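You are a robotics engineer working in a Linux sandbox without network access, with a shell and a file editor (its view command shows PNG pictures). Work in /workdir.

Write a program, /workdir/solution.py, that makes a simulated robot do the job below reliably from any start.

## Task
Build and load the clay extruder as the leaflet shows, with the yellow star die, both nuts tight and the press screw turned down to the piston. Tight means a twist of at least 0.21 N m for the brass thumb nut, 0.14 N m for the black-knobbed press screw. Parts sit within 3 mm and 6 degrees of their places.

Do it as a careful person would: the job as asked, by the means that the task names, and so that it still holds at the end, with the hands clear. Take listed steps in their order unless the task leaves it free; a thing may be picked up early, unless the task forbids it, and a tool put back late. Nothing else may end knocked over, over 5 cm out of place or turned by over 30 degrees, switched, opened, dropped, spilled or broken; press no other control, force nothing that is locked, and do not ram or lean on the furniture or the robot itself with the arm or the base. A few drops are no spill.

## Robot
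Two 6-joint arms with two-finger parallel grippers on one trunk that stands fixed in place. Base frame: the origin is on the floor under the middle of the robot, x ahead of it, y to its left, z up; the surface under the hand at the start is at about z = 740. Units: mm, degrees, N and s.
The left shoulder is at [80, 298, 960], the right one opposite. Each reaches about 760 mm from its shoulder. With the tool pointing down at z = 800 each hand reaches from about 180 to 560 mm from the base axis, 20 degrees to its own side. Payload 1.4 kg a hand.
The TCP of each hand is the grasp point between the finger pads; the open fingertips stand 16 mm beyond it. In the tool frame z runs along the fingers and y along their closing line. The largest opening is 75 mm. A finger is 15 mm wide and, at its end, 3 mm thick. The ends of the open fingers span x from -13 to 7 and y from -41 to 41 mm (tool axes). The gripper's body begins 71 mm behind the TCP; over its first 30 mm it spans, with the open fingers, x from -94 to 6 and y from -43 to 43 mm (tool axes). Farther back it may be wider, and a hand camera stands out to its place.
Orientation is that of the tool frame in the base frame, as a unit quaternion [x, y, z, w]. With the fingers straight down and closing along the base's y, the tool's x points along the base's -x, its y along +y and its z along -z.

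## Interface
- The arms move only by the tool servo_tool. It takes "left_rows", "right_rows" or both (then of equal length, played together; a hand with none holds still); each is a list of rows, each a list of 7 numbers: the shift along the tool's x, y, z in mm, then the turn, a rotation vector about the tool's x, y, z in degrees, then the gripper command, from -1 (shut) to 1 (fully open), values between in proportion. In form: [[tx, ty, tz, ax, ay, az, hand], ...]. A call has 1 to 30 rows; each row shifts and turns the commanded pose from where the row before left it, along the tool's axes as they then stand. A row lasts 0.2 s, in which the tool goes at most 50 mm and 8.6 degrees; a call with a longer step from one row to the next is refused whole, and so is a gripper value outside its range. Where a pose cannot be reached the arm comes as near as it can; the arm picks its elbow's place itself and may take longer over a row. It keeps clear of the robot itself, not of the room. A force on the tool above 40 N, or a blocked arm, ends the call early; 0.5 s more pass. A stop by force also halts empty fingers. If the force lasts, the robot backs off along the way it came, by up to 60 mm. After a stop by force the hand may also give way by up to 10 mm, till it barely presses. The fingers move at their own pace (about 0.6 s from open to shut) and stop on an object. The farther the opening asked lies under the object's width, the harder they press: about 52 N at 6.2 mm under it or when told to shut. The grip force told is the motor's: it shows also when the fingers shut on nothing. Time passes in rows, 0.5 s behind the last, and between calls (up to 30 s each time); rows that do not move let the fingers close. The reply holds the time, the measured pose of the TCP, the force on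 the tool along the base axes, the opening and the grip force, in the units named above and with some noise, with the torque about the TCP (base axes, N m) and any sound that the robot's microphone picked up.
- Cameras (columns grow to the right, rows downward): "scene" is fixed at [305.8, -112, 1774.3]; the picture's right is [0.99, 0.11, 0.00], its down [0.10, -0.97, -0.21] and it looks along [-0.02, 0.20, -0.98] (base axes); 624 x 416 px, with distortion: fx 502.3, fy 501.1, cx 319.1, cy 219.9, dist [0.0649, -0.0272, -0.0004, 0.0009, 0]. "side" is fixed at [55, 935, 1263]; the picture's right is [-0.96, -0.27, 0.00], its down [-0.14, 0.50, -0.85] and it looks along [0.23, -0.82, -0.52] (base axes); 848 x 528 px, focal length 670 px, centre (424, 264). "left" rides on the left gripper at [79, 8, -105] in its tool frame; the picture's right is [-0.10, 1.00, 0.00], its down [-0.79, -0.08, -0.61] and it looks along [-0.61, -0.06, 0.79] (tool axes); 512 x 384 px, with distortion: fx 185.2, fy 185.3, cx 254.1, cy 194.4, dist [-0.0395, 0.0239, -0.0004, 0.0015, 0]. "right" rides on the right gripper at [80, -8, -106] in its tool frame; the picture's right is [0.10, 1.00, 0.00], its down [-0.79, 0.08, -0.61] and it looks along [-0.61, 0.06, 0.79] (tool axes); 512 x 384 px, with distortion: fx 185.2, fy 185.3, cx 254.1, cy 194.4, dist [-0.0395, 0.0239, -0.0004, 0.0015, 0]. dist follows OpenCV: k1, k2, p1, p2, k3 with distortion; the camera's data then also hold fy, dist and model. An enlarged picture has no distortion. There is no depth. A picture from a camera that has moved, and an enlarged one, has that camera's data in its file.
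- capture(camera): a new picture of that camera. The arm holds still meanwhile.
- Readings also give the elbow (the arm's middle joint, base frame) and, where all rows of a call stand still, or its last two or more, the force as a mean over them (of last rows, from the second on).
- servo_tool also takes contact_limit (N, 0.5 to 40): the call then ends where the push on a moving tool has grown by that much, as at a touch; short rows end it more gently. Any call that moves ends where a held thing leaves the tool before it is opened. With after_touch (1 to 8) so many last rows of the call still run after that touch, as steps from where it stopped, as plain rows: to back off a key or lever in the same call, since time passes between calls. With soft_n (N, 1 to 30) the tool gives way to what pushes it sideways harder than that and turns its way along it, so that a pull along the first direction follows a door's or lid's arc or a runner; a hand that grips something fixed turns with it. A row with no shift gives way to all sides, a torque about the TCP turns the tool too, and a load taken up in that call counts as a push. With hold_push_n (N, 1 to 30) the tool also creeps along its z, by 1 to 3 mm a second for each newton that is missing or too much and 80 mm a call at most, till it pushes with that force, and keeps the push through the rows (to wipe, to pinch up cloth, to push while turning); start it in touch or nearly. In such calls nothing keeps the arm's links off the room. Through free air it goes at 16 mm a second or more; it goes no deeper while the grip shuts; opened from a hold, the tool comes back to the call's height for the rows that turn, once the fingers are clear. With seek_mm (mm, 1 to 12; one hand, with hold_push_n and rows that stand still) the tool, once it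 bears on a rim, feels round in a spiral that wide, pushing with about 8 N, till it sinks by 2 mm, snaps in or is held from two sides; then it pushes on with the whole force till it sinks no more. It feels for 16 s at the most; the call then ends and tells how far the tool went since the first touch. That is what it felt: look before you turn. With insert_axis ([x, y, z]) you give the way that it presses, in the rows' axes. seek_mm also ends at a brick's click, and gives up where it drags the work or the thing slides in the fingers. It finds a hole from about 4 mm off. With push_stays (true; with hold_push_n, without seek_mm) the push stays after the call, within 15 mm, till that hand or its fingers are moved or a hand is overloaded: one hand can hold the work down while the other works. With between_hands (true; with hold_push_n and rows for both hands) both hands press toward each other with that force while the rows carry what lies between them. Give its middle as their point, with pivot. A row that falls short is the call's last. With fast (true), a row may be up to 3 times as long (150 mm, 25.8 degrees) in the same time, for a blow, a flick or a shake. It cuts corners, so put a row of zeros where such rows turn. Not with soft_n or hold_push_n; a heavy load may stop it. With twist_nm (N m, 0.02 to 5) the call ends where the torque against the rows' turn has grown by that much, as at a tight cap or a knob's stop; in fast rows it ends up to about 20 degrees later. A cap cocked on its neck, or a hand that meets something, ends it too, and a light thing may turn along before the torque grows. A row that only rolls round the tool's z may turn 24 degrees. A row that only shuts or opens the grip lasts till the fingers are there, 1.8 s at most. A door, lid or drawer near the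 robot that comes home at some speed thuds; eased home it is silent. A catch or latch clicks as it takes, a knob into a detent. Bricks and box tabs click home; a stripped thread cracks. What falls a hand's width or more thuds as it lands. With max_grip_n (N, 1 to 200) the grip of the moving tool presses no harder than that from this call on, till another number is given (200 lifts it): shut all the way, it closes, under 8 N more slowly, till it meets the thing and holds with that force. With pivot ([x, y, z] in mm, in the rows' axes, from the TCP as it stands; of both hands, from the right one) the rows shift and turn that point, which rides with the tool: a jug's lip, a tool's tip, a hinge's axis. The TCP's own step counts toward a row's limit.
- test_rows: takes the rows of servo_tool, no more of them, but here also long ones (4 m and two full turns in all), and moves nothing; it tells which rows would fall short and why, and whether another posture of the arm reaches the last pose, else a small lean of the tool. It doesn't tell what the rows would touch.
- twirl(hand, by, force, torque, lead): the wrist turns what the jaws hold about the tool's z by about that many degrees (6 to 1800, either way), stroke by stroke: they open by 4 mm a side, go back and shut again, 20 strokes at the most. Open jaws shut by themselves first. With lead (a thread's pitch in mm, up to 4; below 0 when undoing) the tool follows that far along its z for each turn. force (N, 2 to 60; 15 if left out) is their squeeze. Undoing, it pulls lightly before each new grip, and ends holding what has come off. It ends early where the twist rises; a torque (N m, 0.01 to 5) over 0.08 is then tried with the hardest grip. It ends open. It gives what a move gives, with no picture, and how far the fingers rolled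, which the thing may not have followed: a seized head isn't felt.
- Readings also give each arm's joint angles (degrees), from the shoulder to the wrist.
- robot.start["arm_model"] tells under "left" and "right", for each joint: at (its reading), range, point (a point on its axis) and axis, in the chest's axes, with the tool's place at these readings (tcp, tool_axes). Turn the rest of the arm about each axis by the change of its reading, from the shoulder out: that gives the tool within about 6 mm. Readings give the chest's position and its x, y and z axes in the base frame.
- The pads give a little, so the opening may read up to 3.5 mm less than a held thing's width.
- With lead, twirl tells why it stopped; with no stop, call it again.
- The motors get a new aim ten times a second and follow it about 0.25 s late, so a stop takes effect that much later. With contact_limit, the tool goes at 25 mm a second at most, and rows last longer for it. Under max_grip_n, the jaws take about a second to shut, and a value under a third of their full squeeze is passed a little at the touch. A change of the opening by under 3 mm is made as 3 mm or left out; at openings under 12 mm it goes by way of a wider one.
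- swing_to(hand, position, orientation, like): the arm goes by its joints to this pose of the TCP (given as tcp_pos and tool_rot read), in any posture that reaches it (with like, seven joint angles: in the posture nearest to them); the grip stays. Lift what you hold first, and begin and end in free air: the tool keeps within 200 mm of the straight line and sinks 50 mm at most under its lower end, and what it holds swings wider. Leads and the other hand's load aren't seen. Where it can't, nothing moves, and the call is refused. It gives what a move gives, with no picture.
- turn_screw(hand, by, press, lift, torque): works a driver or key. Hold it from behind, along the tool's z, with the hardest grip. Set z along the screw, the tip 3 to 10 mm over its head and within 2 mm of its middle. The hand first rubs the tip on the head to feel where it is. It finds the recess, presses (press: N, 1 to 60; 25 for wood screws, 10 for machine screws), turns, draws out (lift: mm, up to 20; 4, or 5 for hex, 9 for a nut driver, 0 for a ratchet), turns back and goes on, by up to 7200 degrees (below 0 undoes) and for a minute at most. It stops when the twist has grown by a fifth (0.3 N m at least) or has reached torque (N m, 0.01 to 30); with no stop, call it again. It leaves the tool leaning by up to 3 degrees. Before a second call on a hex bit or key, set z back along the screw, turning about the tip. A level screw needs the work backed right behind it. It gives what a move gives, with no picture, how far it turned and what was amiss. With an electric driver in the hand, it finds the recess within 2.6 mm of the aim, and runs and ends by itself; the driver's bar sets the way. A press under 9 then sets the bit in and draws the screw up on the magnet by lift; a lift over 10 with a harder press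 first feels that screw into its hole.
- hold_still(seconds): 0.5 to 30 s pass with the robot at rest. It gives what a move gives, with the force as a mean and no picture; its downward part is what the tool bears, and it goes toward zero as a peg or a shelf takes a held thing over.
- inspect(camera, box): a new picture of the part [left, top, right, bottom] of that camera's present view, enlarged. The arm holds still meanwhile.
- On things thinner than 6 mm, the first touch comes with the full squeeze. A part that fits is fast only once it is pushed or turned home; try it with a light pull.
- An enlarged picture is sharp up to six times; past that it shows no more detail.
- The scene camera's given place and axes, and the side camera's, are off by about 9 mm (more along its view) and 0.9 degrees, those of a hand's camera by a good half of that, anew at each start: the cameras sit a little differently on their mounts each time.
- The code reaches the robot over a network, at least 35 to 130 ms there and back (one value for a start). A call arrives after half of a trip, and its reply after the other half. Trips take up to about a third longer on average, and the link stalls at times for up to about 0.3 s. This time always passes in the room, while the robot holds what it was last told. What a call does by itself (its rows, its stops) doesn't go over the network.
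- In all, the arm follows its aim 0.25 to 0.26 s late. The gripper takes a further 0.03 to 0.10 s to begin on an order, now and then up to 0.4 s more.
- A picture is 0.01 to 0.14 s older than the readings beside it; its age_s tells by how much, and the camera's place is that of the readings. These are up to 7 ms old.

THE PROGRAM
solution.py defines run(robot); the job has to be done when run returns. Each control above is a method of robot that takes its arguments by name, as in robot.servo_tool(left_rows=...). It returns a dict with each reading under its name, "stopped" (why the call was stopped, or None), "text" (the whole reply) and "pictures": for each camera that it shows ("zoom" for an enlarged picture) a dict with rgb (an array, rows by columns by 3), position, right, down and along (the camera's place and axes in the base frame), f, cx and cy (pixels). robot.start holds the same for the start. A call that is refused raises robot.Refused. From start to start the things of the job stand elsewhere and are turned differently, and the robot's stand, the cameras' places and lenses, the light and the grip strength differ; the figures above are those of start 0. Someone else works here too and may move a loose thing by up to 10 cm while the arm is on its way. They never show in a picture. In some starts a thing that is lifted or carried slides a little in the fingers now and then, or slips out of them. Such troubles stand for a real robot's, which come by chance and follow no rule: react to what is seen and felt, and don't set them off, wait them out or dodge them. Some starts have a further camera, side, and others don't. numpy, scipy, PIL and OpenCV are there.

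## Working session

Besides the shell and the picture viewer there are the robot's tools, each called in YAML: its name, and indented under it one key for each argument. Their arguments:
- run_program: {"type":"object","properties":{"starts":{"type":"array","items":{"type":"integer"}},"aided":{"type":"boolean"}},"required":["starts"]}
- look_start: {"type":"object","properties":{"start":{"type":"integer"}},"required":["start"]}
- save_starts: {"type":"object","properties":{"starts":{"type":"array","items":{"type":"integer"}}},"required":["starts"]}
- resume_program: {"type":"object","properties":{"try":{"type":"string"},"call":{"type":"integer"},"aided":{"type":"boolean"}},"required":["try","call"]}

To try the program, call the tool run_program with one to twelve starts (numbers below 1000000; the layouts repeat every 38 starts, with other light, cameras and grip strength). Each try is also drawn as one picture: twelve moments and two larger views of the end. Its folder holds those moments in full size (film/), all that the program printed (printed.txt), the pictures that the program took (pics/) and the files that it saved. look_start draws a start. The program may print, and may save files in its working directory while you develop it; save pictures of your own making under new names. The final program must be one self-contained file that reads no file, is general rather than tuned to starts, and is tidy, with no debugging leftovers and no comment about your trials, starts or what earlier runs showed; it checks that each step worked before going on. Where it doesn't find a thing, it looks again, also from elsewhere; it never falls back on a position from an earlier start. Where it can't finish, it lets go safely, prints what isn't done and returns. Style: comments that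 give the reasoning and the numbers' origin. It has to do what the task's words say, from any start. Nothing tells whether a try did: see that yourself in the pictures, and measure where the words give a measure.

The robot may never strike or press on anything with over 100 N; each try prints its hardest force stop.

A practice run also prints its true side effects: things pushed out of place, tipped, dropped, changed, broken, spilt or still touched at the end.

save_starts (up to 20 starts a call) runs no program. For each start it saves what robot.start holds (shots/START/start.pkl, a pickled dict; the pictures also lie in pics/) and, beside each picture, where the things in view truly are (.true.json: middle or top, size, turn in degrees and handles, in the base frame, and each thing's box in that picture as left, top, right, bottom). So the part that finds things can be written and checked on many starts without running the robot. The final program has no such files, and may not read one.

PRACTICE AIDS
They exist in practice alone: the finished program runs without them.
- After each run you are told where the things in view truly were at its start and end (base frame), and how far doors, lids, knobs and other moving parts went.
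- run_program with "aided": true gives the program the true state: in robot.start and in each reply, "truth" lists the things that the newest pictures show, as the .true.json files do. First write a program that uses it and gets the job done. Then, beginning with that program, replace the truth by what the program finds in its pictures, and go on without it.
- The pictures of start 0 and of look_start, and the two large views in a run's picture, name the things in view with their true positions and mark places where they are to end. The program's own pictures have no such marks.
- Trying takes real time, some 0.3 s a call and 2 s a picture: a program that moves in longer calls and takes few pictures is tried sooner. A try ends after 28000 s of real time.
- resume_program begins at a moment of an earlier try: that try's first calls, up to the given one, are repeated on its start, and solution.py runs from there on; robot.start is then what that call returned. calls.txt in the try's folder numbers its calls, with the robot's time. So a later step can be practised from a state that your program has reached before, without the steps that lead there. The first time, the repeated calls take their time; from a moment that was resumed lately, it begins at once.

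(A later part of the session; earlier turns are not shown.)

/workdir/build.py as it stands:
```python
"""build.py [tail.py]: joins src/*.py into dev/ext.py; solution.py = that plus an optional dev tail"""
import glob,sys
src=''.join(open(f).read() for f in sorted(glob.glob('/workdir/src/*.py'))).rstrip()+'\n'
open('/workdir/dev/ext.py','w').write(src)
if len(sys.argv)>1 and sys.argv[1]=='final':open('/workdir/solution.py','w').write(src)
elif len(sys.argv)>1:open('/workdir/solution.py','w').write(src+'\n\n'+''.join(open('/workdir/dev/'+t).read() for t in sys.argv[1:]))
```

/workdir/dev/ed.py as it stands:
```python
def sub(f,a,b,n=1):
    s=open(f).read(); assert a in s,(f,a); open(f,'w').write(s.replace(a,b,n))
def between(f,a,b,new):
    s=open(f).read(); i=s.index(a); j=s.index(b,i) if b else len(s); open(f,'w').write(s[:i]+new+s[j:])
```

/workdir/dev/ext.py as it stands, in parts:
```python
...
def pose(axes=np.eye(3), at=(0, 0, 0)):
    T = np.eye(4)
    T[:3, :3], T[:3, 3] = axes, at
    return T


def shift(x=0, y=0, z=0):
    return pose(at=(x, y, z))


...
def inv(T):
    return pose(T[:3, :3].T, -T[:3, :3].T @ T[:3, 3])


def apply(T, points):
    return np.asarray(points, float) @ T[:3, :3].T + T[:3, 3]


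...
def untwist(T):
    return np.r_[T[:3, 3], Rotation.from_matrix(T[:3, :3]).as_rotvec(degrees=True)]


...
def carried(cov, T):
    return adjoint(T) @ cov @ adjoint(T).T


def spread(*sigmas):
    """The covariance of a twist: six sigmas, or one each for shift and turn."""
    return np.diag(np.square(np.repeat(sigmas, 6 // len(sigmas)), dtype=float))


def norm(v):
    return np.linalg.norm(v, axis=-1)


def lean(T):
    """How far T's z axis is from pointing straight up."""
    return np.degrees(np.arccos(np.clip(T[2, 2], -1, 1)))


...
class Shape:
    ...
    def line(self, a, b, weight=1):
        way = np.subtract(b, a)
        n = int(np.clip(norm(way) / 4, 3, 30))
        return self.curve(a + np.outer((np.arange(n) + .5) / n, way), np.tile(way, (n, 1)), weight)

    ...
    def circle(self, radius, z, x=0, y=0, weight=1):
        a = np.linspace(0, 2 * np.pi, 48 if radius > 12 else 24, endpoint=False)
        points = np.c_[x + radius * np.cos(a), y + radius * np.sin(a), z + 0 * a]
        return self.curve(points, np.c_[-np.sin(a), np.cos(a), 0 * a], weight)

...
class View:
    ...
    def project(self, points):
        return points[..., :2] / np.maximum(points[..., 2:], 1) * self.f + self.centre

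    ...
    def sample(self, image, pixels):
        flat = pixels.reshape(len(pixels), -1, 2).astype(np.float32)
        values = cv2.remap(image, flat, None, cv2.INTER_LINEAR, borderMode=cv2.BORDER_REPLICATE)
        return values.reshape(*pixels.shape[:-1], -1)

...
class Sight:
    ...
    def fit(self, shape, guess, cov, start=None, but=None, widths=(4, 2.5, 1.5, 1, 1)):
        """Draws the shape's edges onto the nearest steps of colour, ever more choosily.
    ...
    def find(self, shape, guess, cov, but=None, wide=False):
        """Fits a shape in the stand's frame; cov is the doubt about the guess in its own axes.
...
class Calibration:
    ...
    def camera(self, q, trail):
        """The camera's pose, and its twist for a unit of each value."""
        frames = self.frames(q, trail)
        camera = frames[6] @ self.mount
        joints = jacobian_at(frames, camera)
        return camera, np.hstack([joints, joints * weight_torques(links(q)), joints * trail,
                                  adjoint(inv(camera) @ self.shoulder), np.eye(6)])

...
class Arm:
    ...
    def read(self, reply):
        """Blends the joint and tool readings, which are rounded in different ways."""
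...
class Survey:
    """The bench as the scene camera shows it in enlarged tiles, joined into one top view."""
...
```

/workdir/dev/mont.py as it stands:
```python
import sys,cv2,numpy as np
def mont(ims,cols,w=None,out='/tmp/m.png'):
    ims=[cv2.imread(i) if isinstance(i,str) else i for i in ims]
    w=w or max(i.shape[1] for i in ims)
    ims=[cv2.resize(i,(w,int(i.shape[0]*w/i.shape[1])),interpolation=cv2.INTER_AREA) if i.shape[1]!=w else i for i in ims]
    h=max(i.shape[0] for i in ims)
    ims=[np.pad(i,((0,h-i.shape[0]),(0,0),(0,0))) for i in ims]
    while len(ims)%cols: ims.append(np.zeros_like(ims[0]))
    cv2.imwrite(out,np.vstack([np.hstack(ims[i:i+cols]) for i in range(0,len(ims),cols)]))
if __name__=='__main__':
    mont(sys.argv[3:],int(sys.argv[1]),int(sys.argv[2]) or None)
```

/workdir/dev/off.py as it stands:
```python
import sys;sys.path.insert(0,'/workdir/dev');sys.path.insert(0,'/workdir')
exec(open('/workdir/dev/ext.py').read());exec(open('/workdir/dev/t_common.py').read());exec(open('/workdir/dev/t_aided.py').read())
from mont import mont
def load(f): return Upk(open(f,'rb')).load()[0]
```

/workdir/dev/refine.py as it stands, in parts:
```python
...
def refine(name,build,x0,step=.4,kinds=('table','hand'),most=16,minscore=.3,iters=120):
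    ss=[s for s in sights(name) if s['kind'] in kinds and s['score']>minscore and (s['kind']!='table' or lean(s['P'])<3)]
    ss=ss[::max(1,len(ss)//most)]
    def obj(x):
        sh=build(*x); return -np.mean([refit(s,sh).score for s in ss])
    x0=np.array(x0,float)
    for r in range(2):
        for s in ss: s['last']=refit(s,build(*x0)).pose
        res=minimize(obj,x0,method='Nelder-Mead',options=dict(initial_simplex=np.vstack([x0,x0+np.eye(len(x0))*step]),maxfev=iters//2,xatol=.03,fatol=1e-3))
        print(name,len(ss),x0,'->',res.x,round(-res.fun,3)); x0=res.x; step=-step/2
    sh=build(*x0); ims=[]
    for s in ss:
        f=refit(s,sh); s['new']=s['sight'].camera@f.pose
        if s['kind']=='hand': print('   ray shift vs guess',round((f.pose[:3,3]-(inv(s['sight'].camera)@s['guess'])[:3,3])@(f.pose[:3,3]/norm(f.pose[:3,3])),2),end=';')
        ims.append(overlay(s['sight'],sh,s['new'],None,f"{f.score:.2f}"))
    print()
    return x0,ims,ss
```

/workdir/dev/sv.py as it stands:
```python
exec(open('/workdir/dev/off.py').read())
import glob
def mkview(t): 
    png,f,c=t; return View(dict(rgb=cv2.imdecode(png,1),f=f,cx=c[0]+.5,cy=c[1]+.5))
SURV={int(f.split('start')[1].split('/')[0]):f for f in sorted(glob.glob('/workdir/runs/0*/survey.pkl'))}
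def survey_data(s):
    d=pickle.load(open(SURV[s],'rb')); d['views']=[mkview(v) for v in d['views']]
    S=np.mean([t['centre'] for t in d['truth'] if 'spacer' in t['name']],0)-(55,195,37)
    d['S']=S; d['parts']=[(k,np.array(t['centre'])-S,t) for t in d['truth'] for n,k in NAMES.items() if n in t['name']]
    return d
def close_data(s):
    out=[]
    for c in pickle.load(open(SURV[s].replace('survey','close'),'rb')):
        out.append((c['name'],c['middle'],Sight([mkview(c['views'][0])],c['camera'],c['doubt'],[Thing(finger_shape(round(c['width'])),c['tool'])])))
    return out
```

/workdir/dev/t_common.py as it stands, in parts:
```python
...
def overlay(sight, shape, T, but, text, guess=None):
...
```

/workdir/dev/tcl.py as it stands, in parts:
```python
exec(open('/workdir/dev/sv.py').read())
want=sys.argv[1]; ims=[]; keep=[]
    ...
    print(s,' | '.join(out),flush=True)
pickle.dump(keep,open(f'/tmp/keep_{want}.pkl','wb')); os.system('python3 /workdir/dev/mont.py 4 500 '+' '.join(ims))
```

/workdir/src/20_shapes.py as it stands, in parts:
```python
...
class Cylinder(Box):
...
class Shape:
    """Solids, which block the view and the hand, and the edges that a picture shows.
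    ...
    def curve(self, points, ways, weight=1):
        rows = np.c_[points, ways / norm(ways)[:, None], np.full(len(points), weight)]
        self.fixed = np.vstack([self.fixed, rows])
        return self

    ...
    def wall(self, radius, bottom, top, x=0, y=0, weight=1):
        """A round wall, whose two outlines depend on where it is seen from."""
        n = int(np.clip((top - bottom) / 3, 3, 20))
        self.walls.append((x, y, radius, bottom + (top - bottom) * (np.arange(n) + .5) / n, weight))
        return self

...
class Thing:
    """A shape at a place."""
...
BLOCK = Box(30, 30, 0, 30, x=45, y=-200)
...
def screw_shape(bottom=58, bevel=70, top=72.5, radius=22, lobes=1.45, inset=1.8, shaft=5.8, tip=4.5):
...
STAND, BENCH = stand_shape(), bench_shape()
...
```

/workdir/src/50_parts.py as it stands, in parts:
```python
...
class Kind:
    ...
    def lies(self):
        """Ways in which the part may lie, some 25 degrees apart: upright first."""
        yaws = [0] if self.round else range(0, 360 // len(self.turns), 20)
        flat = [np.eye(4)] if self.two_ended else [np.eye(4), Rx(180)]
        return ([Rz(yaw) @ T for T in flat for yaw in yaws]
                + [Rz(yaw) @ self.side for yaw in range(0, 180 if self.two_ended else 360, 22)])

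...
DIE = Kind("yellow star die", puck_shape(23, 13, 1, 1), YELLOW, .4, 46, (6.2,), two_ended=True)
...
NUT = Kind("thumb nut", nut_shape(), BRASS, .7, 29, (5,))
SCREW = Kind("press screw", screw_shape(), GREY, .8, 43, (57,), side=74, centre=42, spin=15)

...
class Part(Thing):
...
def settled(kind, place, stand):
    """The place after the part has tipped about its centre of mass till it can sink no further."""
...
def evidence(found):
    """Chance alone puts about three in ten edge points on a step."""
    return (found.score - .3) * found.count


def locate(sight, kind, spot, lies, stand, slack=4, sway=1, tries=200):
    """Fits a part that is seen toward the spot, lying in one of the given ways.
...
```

View /tmp/m.png

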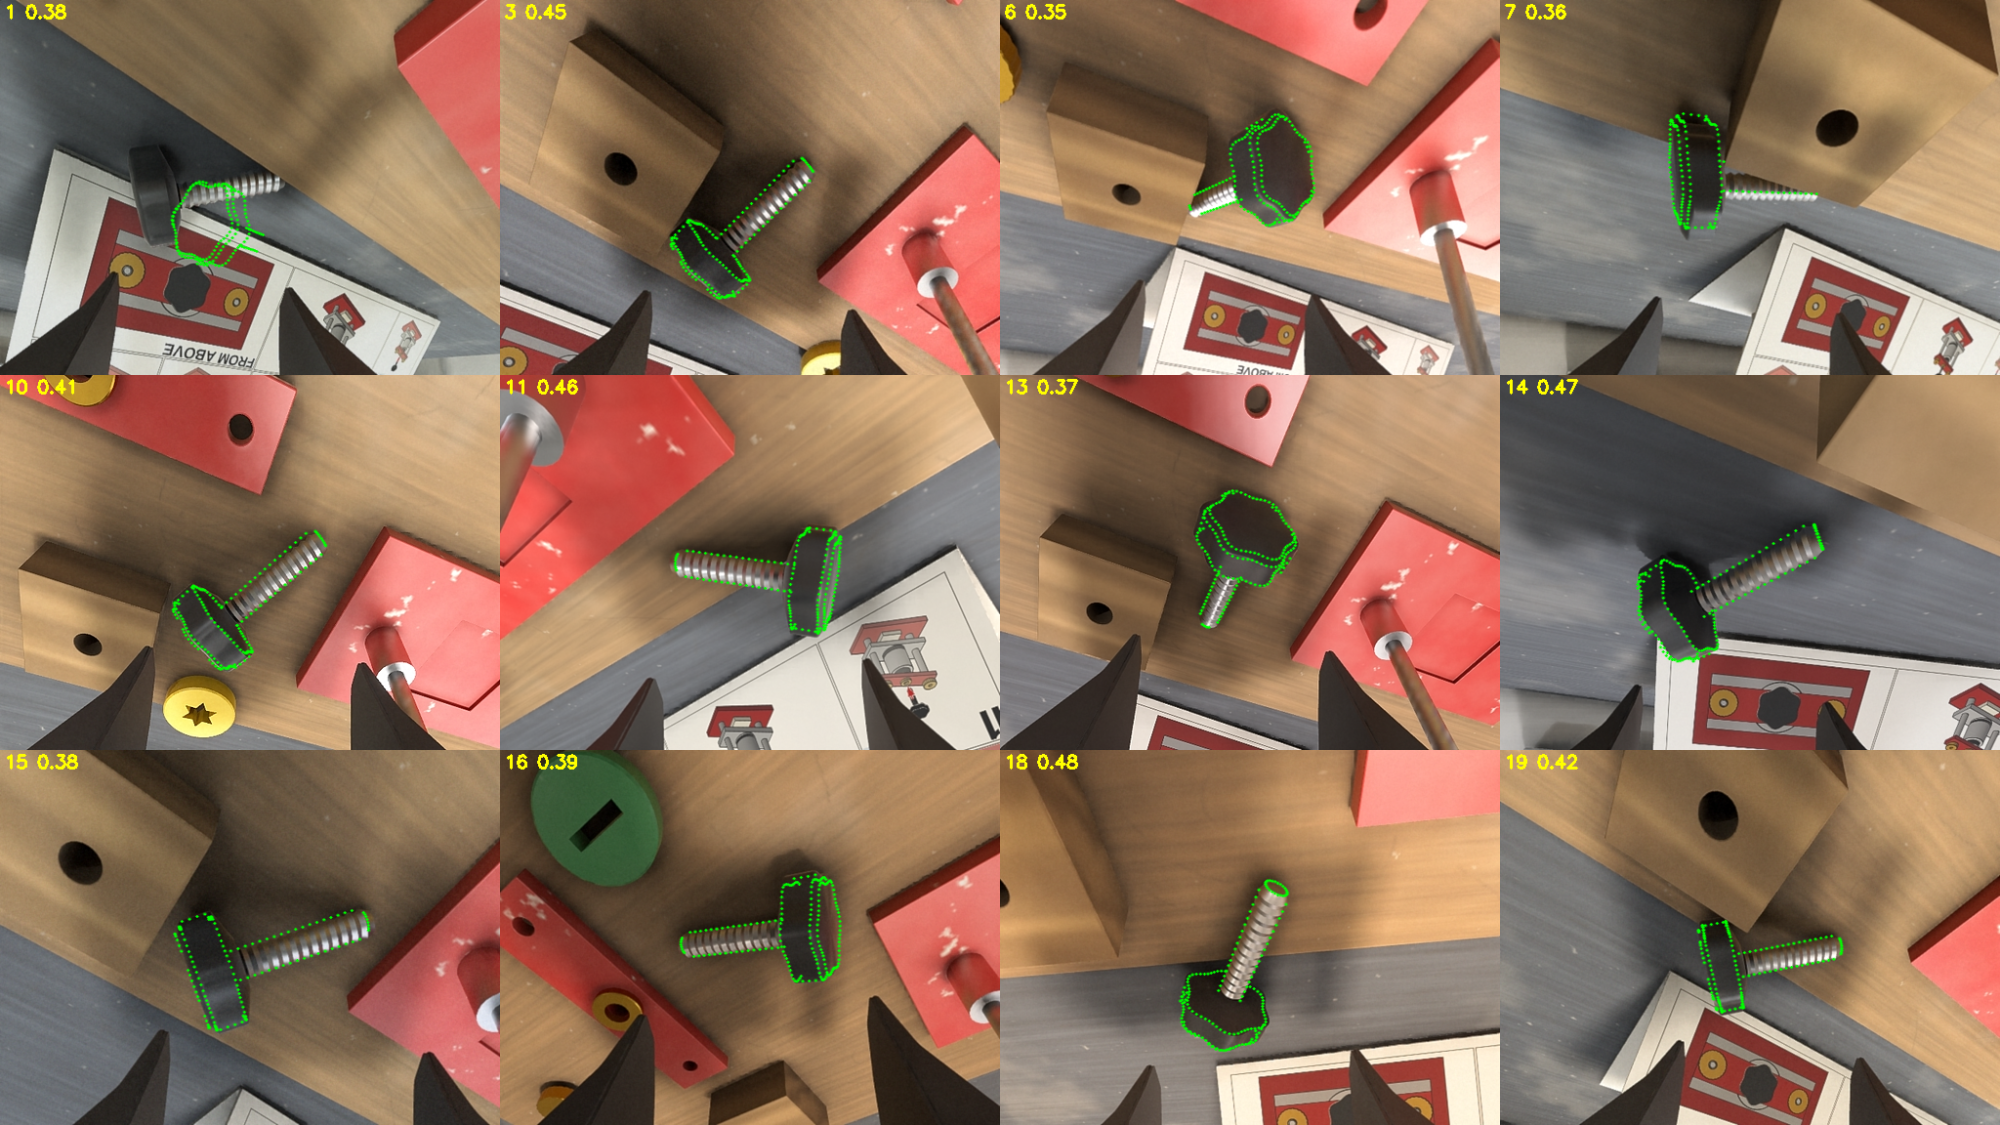

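```bash
cd /workdir && cat > /tmp/x.py <<'E'
exec(open('/workdir/dev/sv.py').read())
keep=pickle.load(open('/tmp/keep_screw.pkl','rb')); ims=[]
for s,name,P in keep:
    if s not in (11,15,16,19,7,10): continue
    sight=[x for x in close_data(s) if 'screw' in x[0]][0][2]; v=sight.views[0]; C=inv(sight.camera)@P
    eye=inv(C)[:3,3]; u=np.cross(eye,(0,0,1)); u/=norm(u)
    z,r=np.meshgrid(np.arange(-6,82,.1),np.arange(-27,27,.1))
    im=v.sample(v.rgb,v.project(apply(C,r[...,None]*u+z[...,None]*(0,0,1))))
    im=(255*(im/255.)**.55).astype(np.uint8)[...,::-1].copy()
    for zz in range(0,81,5): cv2.line(im,(60+zz*10,0),(60+zz*10,25 if zz%10 else 50),(0,255,0),1); cv2.circle(im,(60+zz*10,270),2,(0,255,0),-1)
    for rr in range(-25,26,5): cv2.line(im,(0,270+rr*10),(40,270+rr*10),(0,255,0),1); cv2.line(im,(840,270+rr*10),(880,270+rr*10),(0,255,0),1)
    cv2.putText(im,f'{s} eye z {eye[2]:.0f} d {norm(eye[:2]):.0f}',(60,520),0,.8,(0,255,255),2); ims.append(im)
cv2.imwrite('/tmp/m.png',np.vstack([np.hstack(ims[i:i+2]) for i in (0,2,4)]))
E
python3 /tmp/x.py
```

```text
(no output)
```

View /tmp/m.png

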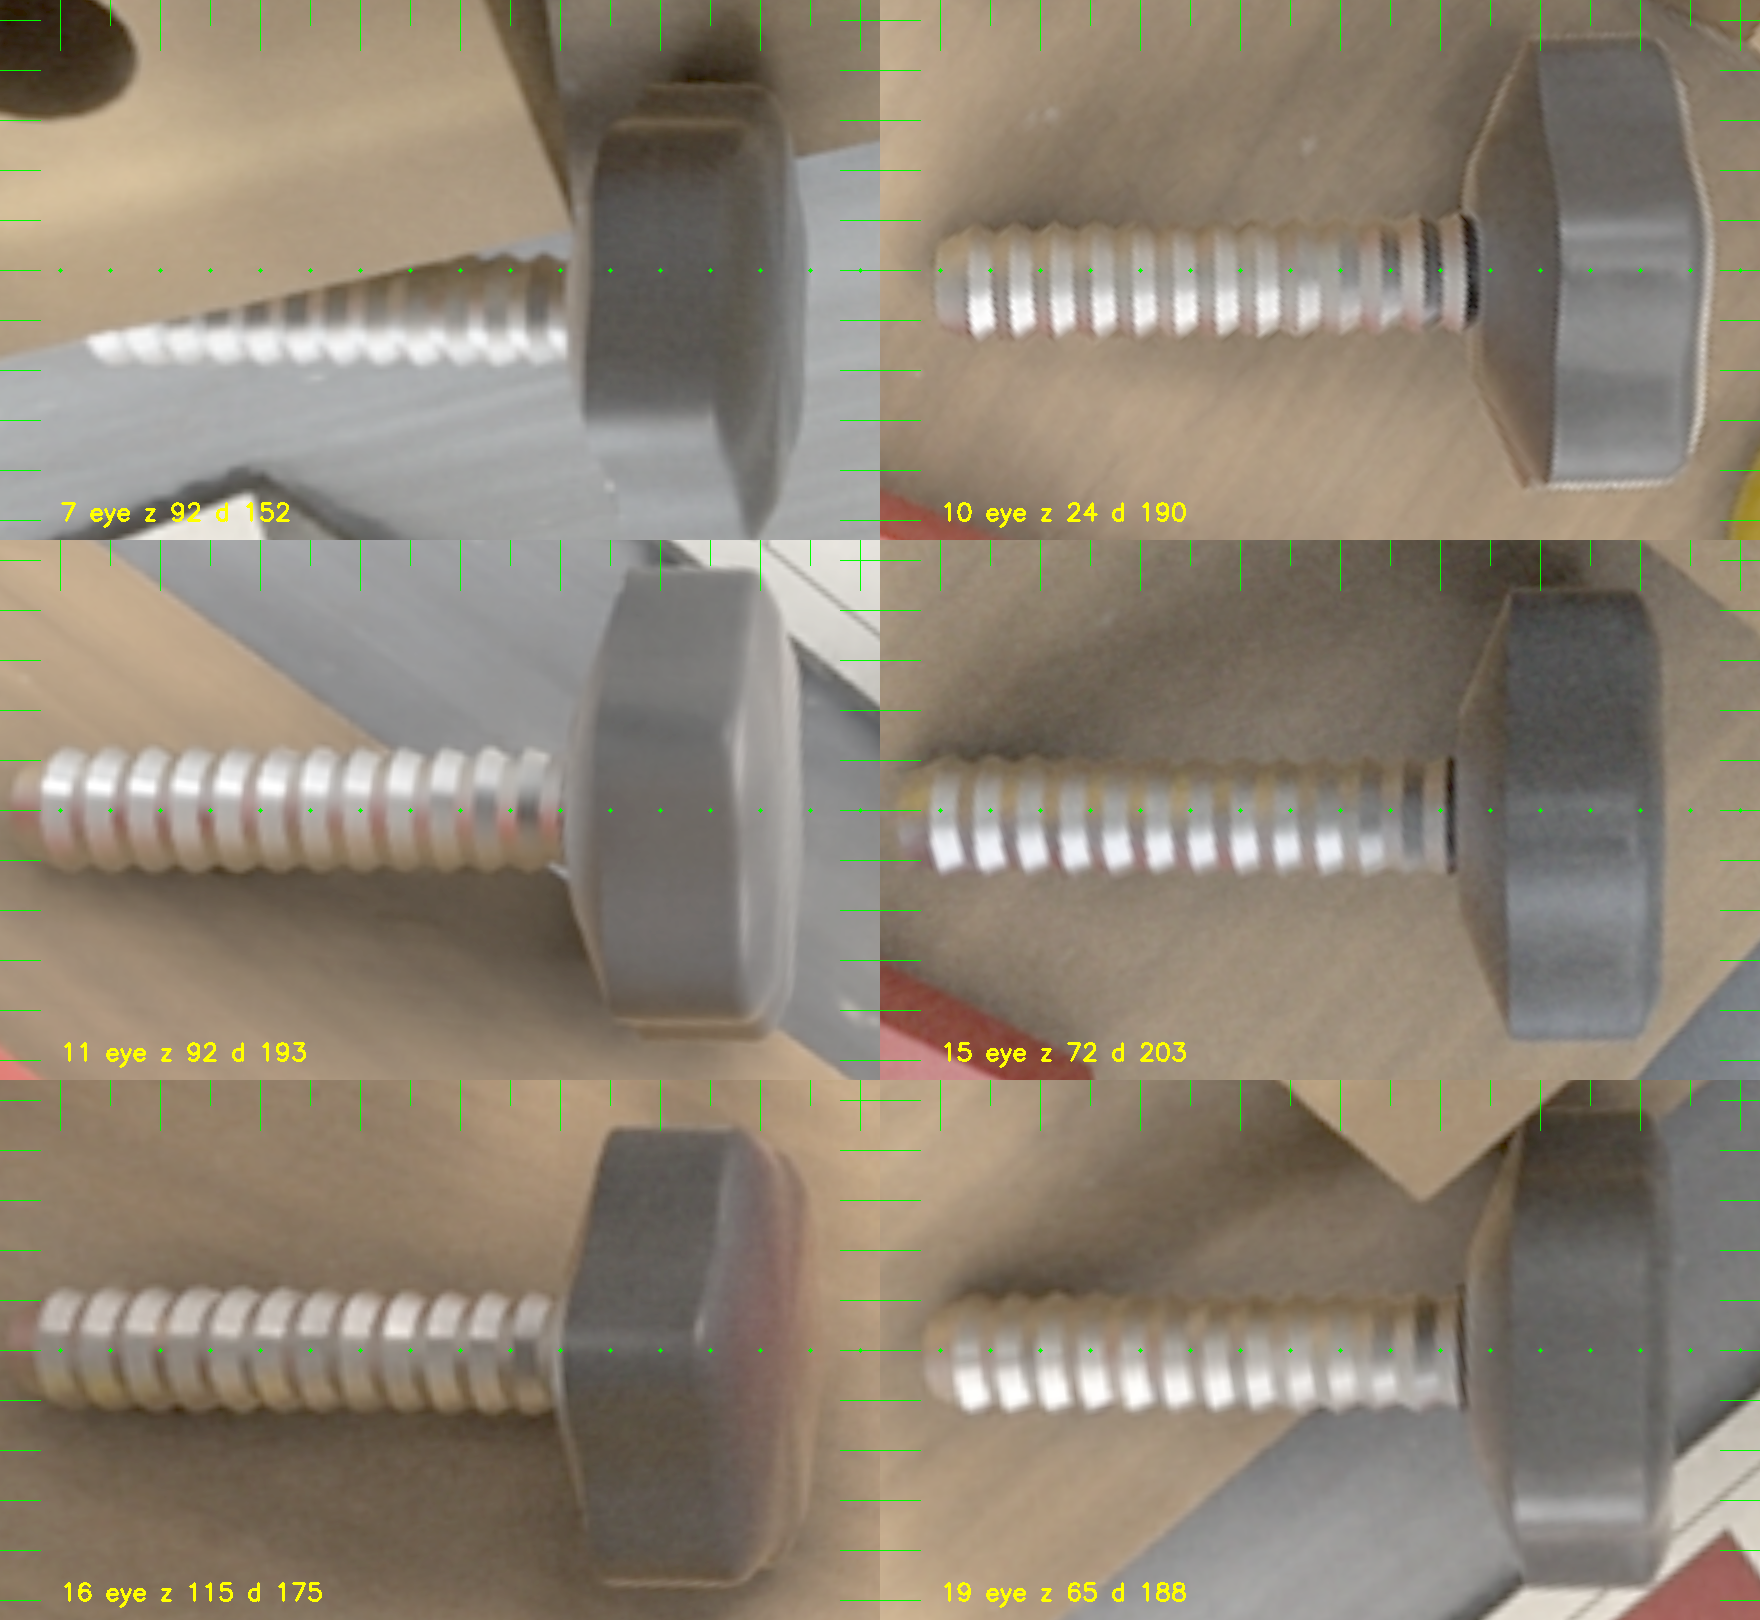

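```bash
cd /workdir && cat > /tmp/e.py <<'E'
exec(open('dev/ed.py').read())
between('src/20_shapes.py','def screw_shape','STAND, BENCH','''def screw_shape(bottom=57.8, bevel=70.3, radius=22, lobes=1.45, inset=1.8, shaft=5.1, first=3.1):
    s = Shape(Cylinder(radius - 2 * lobes, bottom, 72), Cylinder(5, 0, 53), Cylinder(11, 53, bottom))
    s.wall(shaft, 2, 52).circle(3.7, 0, weight=.3).wall(radius - .5, bottom, bevel).circle(9, 53.2, weight=.3)
    a = np.arange(60) * np.pi / 30
    for z in first + 4 * np.arange(12):     # the thread's crests
        s.curve(np.c_[5.5 * np.cos(a), 5.5 * np.sin(a), z + 0 * a][::6], np.c_[-np.sin(a), np.cos(a), 0 * a][::6], .5)
    for z, less, weight in ((72, inset, .5), (bevel, 0, .3), (bottom, 0, .4)):
        r = radius - less - lobes * (1 - np.cos(6 * a))
        rim = np.c_[r * np.cos(a), r * np.sin(a), z + 0 * a]
        s.curve(rim, np.roll(rim, -1, 0) - np.roll(rim, 1, 0), weight)
    return s


''')
E
python3 /tmp/e.py; python3 build.py t_common.py; cat > /tmp/x.py <<'E'
exec(open('/workdir/dev/sv.py').read())
from scipy.optimize import minimize
keep=pickle.load(open('/tmp/keep_screw.pkl','rb')); ss=[]; st=Thing(STAND)
for s,name,P in keep:
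    sight=[x for x in close_data(s) if 'screw' in x[0]][0][2]; sight.hiders+=[st,Thing(Shape(BLOCK))]
    d=survey_data(s); kk,c,tr=[x for x in d['parts'] if x[0] is SCREW][0]
    if s==1: continue
    G=pose(settled(SCREW,P,st)[:3,:3]); G=shift(*c-apply(G,(0,0,36)))@G
    if s==3: print(tr)
    cov=carried(spread(1.5,1.5,.3,1,1,4),inv(G)@shift(*c)); cov[5,5]+=15**2
    f=sight.find(SCREW.shape,G,cov,wide=True); ss.append([sight,G,cov,inv(sight.camera)@f.pose,s]); print(s,round(f.score,2),untwist(inv(G)@f.pose))
def refit(s,sh): 
    C=inv(s[0].camera)@s[1]; return s[0].fit(sh,C,s[2]+carried(spread(.5,.1),inv(C)),s[3],widths=(2,1.5,1.2))
x0=np.array([57.8,70.3,22,1.45,1.8,5.1,3.1])
for r in range(2):
    res=minimize(lambda x:-np.mean([refit(s,sh).score for sh in [screw_shape(*x)] for s in ss]),x0,method='Nelder-Mead',options=dict(initial_simplex=np.vstack([x0,x0+np.eye(7)*(.4,-.25)[r]]),maxfev=90)); x0=res.x; print(x0,res.fun)
    for s in ss: s[3]=refit(s,screw_shape(*x0)).pose
sh=screw_shape(*x0); fs=[]
for s in ss:
    f=refit(s,sh); fs.append(f'/tmp/cl{len(fs)}.png'); cv2.imwrite(fs[-1],overlay(s[0],sh,s[0].camera@f.pose,None,f'{s[4]} {f.score:.2f}'))
os.system('python3 /workdir/dev/mont.py 4 500 '+' '.join(fs))
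E
python3 /tmp/x.py
```

```text
{'name': 'black-knobbed press screw', 'centre': [471.0, -68.0, 767.0], 'size': [44.0, 44.0, 72.0], 'yaw': 165.0, 'tilt': 74, 'foot_top_z': [736.0, 798.0]}
3 0.55 [ 0.07 -0.21  1.49  0.02 -1.33 -3.94]
6 0.43 [-0.05  1.1   0.4  -0.27 -1.8   0.33]
7 0.45 [ 1.19  0.29  0.21 -0.04 -0.9  -7.91]
10 0.52 [-0.46  0.15  0.37  0.21 -0.59 -4.06]
11 0.47 [ -0.67  -0.03   0.98  -0.87   0.64 -12.2 ]
13 0.41 [ 0.14  0.55 -0.2  -0.57  1.9  -7.5 ]
14 0.4 [-1.53  2.27  3.55  1.32  0.91 -2.76]
15 0.49 [-1.3   0.21  0.21 -0.02  3.03 -1.48]
16 0.47 [ 2.01  0.47 -0.27 -0.2  -2.57 -1.9 ]
18 0.47 [-2.26  1.8   0.32  0.22  1.92  0.51]
19 0.49 [-0.92 -0.97  0.97 -0.67 -0.31  0.98]
[57.77 69.37 22.72  0.97  2.55  5.36  3.29] -0.5317077520890655
[57.68 69.48 23.1   1.36  3.21  5.44  3.26] -0.5398827014194346
```

View /tmp/m.png

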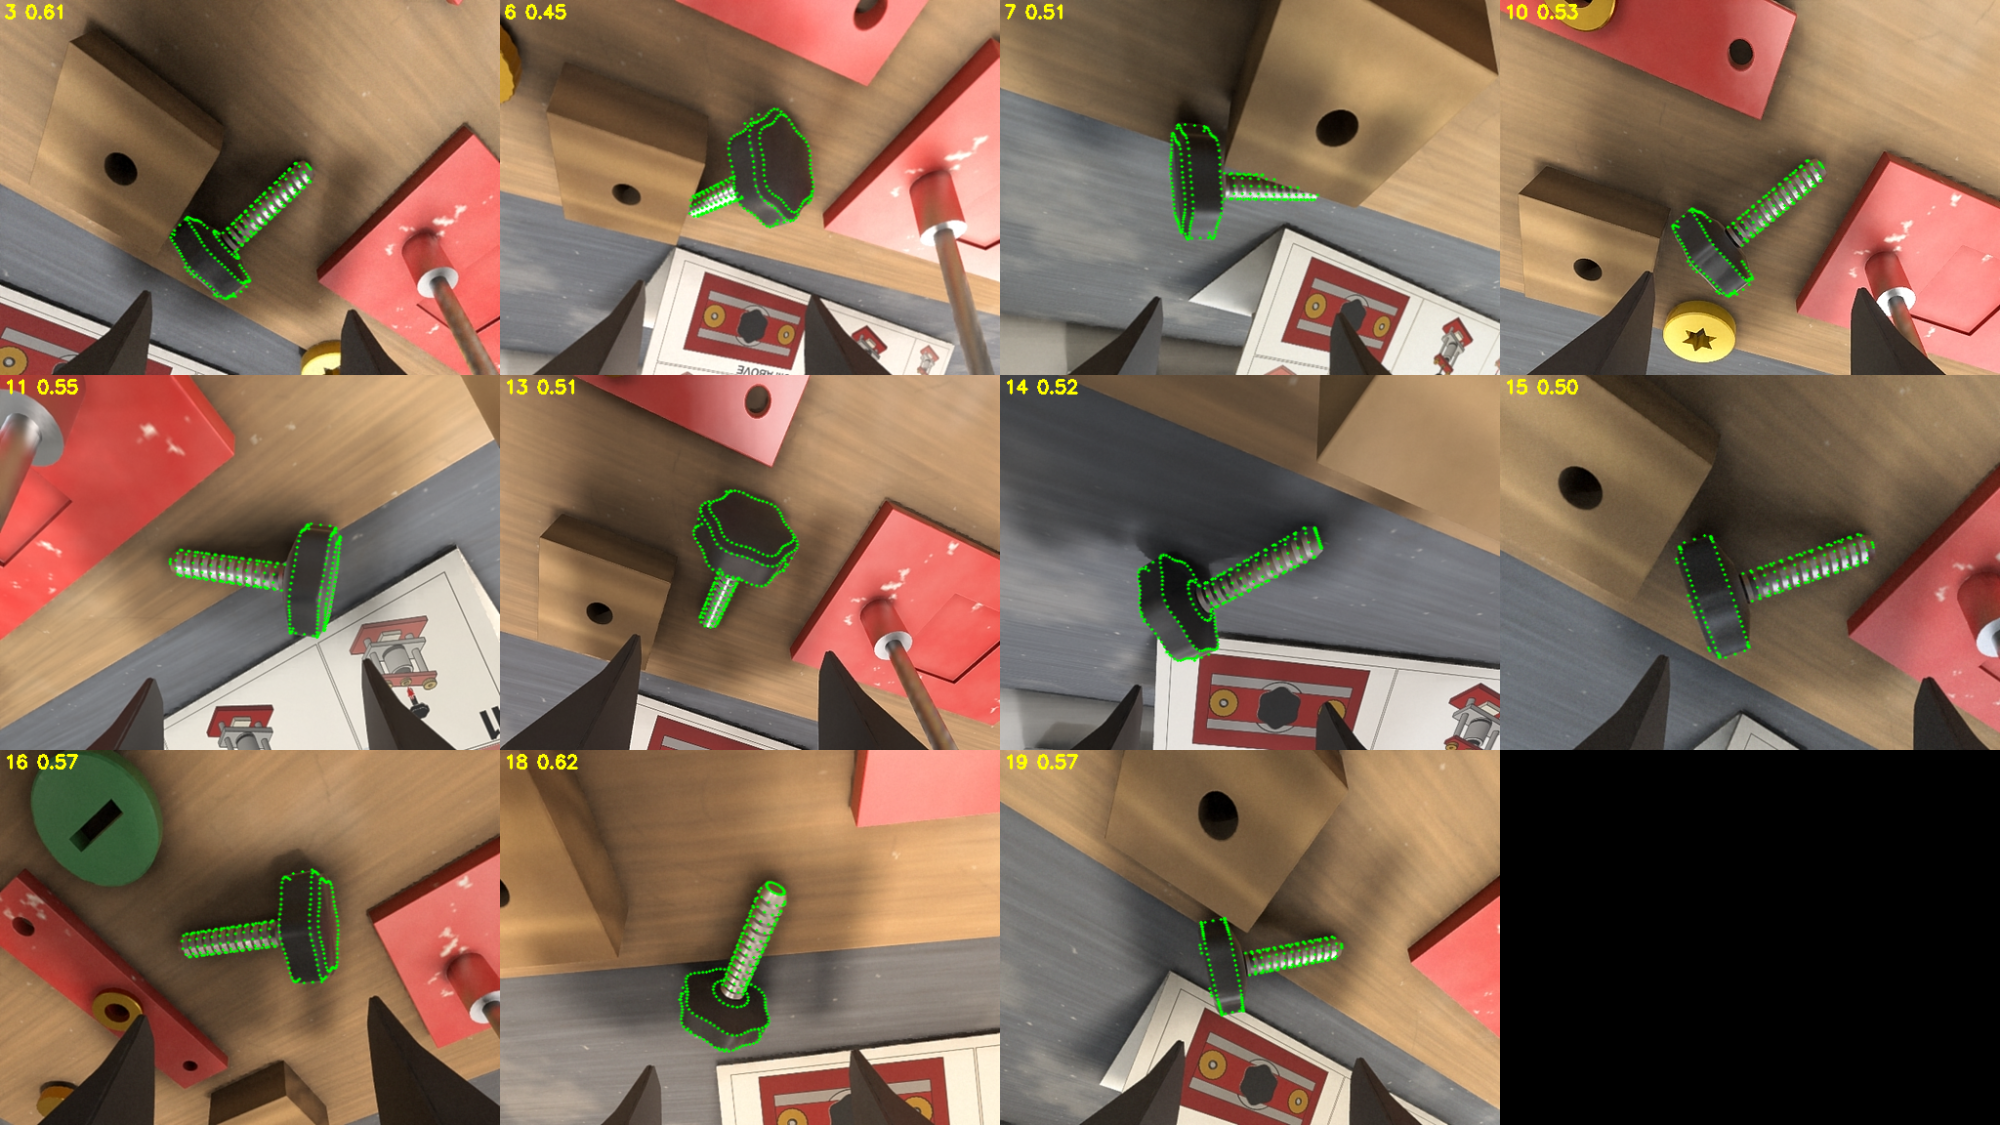

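```bash
cd /workdir && cat > /tmp/e.py <<'E'
exec(open('dev/ed.py').read())
between('src/20_shapes.py','def screw_shape','STAND, BENCH','''def screw_shape():
    s = Shape(Cylinder(20.5, 57.7, 72), Cylinder(5, 0, 53), Cylinder(11, 53, 57.7))
    s.wall(5.4, 2, 52).circle(3.7, 0, weight=.3).circle(9, 53.2, weight=.3).wall(22.3, 57.7, 69.5)
    a = np.arange(60) * np.pi / 30
    out, along = np.c_[np.cos(a), np.sin(a), 0 * a], np.c_[-np.sin(a), np.cos(a), 0 * a]
    for z in 3.3 + 4 * np.arange(12):       # the thread's crests
        s.curve(5.5 * out[::6] + (0, 0, z), along[::6], .5)
    for z, radius, weight in ((72, 18.7, .5), (69.5, 21.7, .3), (57.7, 21.7, .4)):      # the six-lobed knob
        rim = (radius + 1.3 * np.cos(6 * a))[:, None] * out + (0, 0, z)
        s.curve(rim, np.roll(rim, -1, 0) - np.roll(rim, 1, 0), weight)
    return s


''')
sub('src/50_parts.py','GREY, .8, 43, (57,)','GREY, .8, 44, (57,)')
E
python3 /tmp/e.py; python3 build.py t_common.py; cat > /tmp/x.py <<'E'
exec(open('/workdir/dev/sv.py').read())
R={}; TR={}
for s in sorted(SURV):
    d=survey_data(s); S=Survey(d['views'],d['camera']); st=Thing(STAND); eye=d['camera'][:3,3]
    wood=np.median(S.image[S.board&S.shown],0)
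    def col(P):
        P=eye+(P-eye)*((eye[2]-8)/(eye[2]-P[:,2]))[:,None]; ij=tuple(np.clip(((P[:,:2]-S.LOW)/S.STEP).round().astype(int),0,np.array(S.shown.shape)-1).T)
        return np.c_[S.tints[ij],np.log((S.image[ij].max(1)+8)/(wood.max()+8))]
    for k,c,tr in d['parts']:
        sp=c+(0,0,0 if tr['tilt']>60 else tr['size'][2]/2); sight=S.sight(sp,[st,Thing(Shape(BLOCK))])
        if k is SCREW:
            best=None
            for T in k.lies[2:]:
                f=locate(sight,k,c+T[:3,2]*29,[T],st,slack=2)
                if best is None or evidence(f)>evidence(best): best=f
            f=best
        else: f=locate(sight,k,sp,k.lies,st,slack=2)
        p=Part(k,f.pose); e=p.middle-c; TR.setdefault(s,[]).append((k.name,f.pose))
        if norm(e)>3 or abs(lean(p.place)-tr['tilt'])>4 or f.score<.5: print(s,k.name,round(f.score,2),e.round(1),round(lean(p.place)),tr['tilt'])
        R.setdefault(k.name,[]).append(np.median(col(apply(f.pose,k.inside)),0))
    R.setdefault('table',[]).append(np.median(col(np.array([(x,y,-12.) for x in (120,140) for y in range(-100,400,20)])),0))
    R.setdefault('block',[]).append(np.median(col(np.array([(45+x,y-200,30.) for x in (-20,20) for y in (-20,0,20)])),0))
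    for t in d['truth']:
        if 'die' in t['name'] and 'star' not in t['name'] and 'holder' not in t['name']: R.setdefault(t['name'],[]).append(np.median(col(DIE.inside+np.array(t['centre'])-d['S']-(0,0,6)),0))
for k,v in R.items(): print(k,np.min(v,0),np.median(v,0),np.max(v,0))
pickle.dump((R,TR),open('/tmp/R.pkl','wb'))
E
time python3 /tmp/x.py
```

```text
0 press screw 0.47 [-1.5  1.2 -0. ] 74 74
1 die holder 0.8 [-0.6  0.3  0.1] 178 0
1 press screw 0.49 [-2.2 -1.7 -0.5] 73 74
2 thumb nut 0.75 [-0.8  0.1 -0. ] 9 0
6 die holder 0.9 [-0.2  0.4 -0. ] 177 0
7 press screw 0.56 [-5.6 -0.1  0.1] 74 74
10 press screw 0.49 [-0.9 -1.1  0.9] 75 74
13 press screw 0.37 [-0.3 -1.7 -0.4] 74 74
15 press screw 0.44 [-0.2 -1.6 -0.6] 73 74
16 piston 0.51 [-0.7  0.6 -0.6] 26 31
16 press screw 0.5 [-1.3  0.4 -0.9] 73 74
18 press screw 0.46 [1.  2.3 1.7] 89 86
19 press screw 0.47 [-0.4 -0.7 -1.2] 74 74
white tile [-0.05 -0.07  0.1 ] [-0.01  0.01  0.27] [0.07 0.07 0.47]
die holder [-0.02 -0.06 -0.11] [ 0.01 -0.    0.1 ] [0.07 0.03 0.32]
yellow star die [-0.04 -0.59  0.05] [-0.01 -0.25  0.24] [ 0.07 -0.09  0.35]
barrel [-0.01 -0.24 -0.32] [ 0.13 -0.15 -0.19] [0.18 0.01 0.22]
clay slug [ 0.17 -0.33  0.05] [ 0.42 -0.24  0.18] [ 0.5  -0.18  0.28]
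piston [-0.01 -0.02 -0.96] [ 0.01 -0.   -0.51] [ 0.03  0.01 -0.07]
spacer [ 0.03 -0.38 -0.31] [ 0.22 -0.33 -0.27] [ 0.24 -0.04 -0.05]
yoke [ 0.23 -0.07  0.04] [ 0.52 -0.04  0.2 ] [ 0.72 -0.01  0.28]
thumb nut [-0.   -1.07 -0.36] [ 0.22 -0.99  0.05] [ 0.27 -0.05  0.29]
press screw [-0.   -0.05 -0.97] [ 0.03 -0.02 -0.81] [ 0.12  0.   -0.58]
table [-0.02 -0.01 -0.43] [-0.01  0.02 -0.37] [ 0.01  0.03 -0.25]
block [ 0.2  -0.34 -0.03] [ 0.2  -0.32  0.02] [ 0.21 -0.31  0.05]
green strip die [-0.5  -0.42 -0.08] [-0.37 -0.32  0.04] [-0.26 -0.21  0.15]
blue coil die [-0.38  0.14  0.08] [-0.25  0.32  0.18] [-0.11  0.41  0.37]
real	1m57.212s
user	1m55.824s
sys	0m0.586s
```

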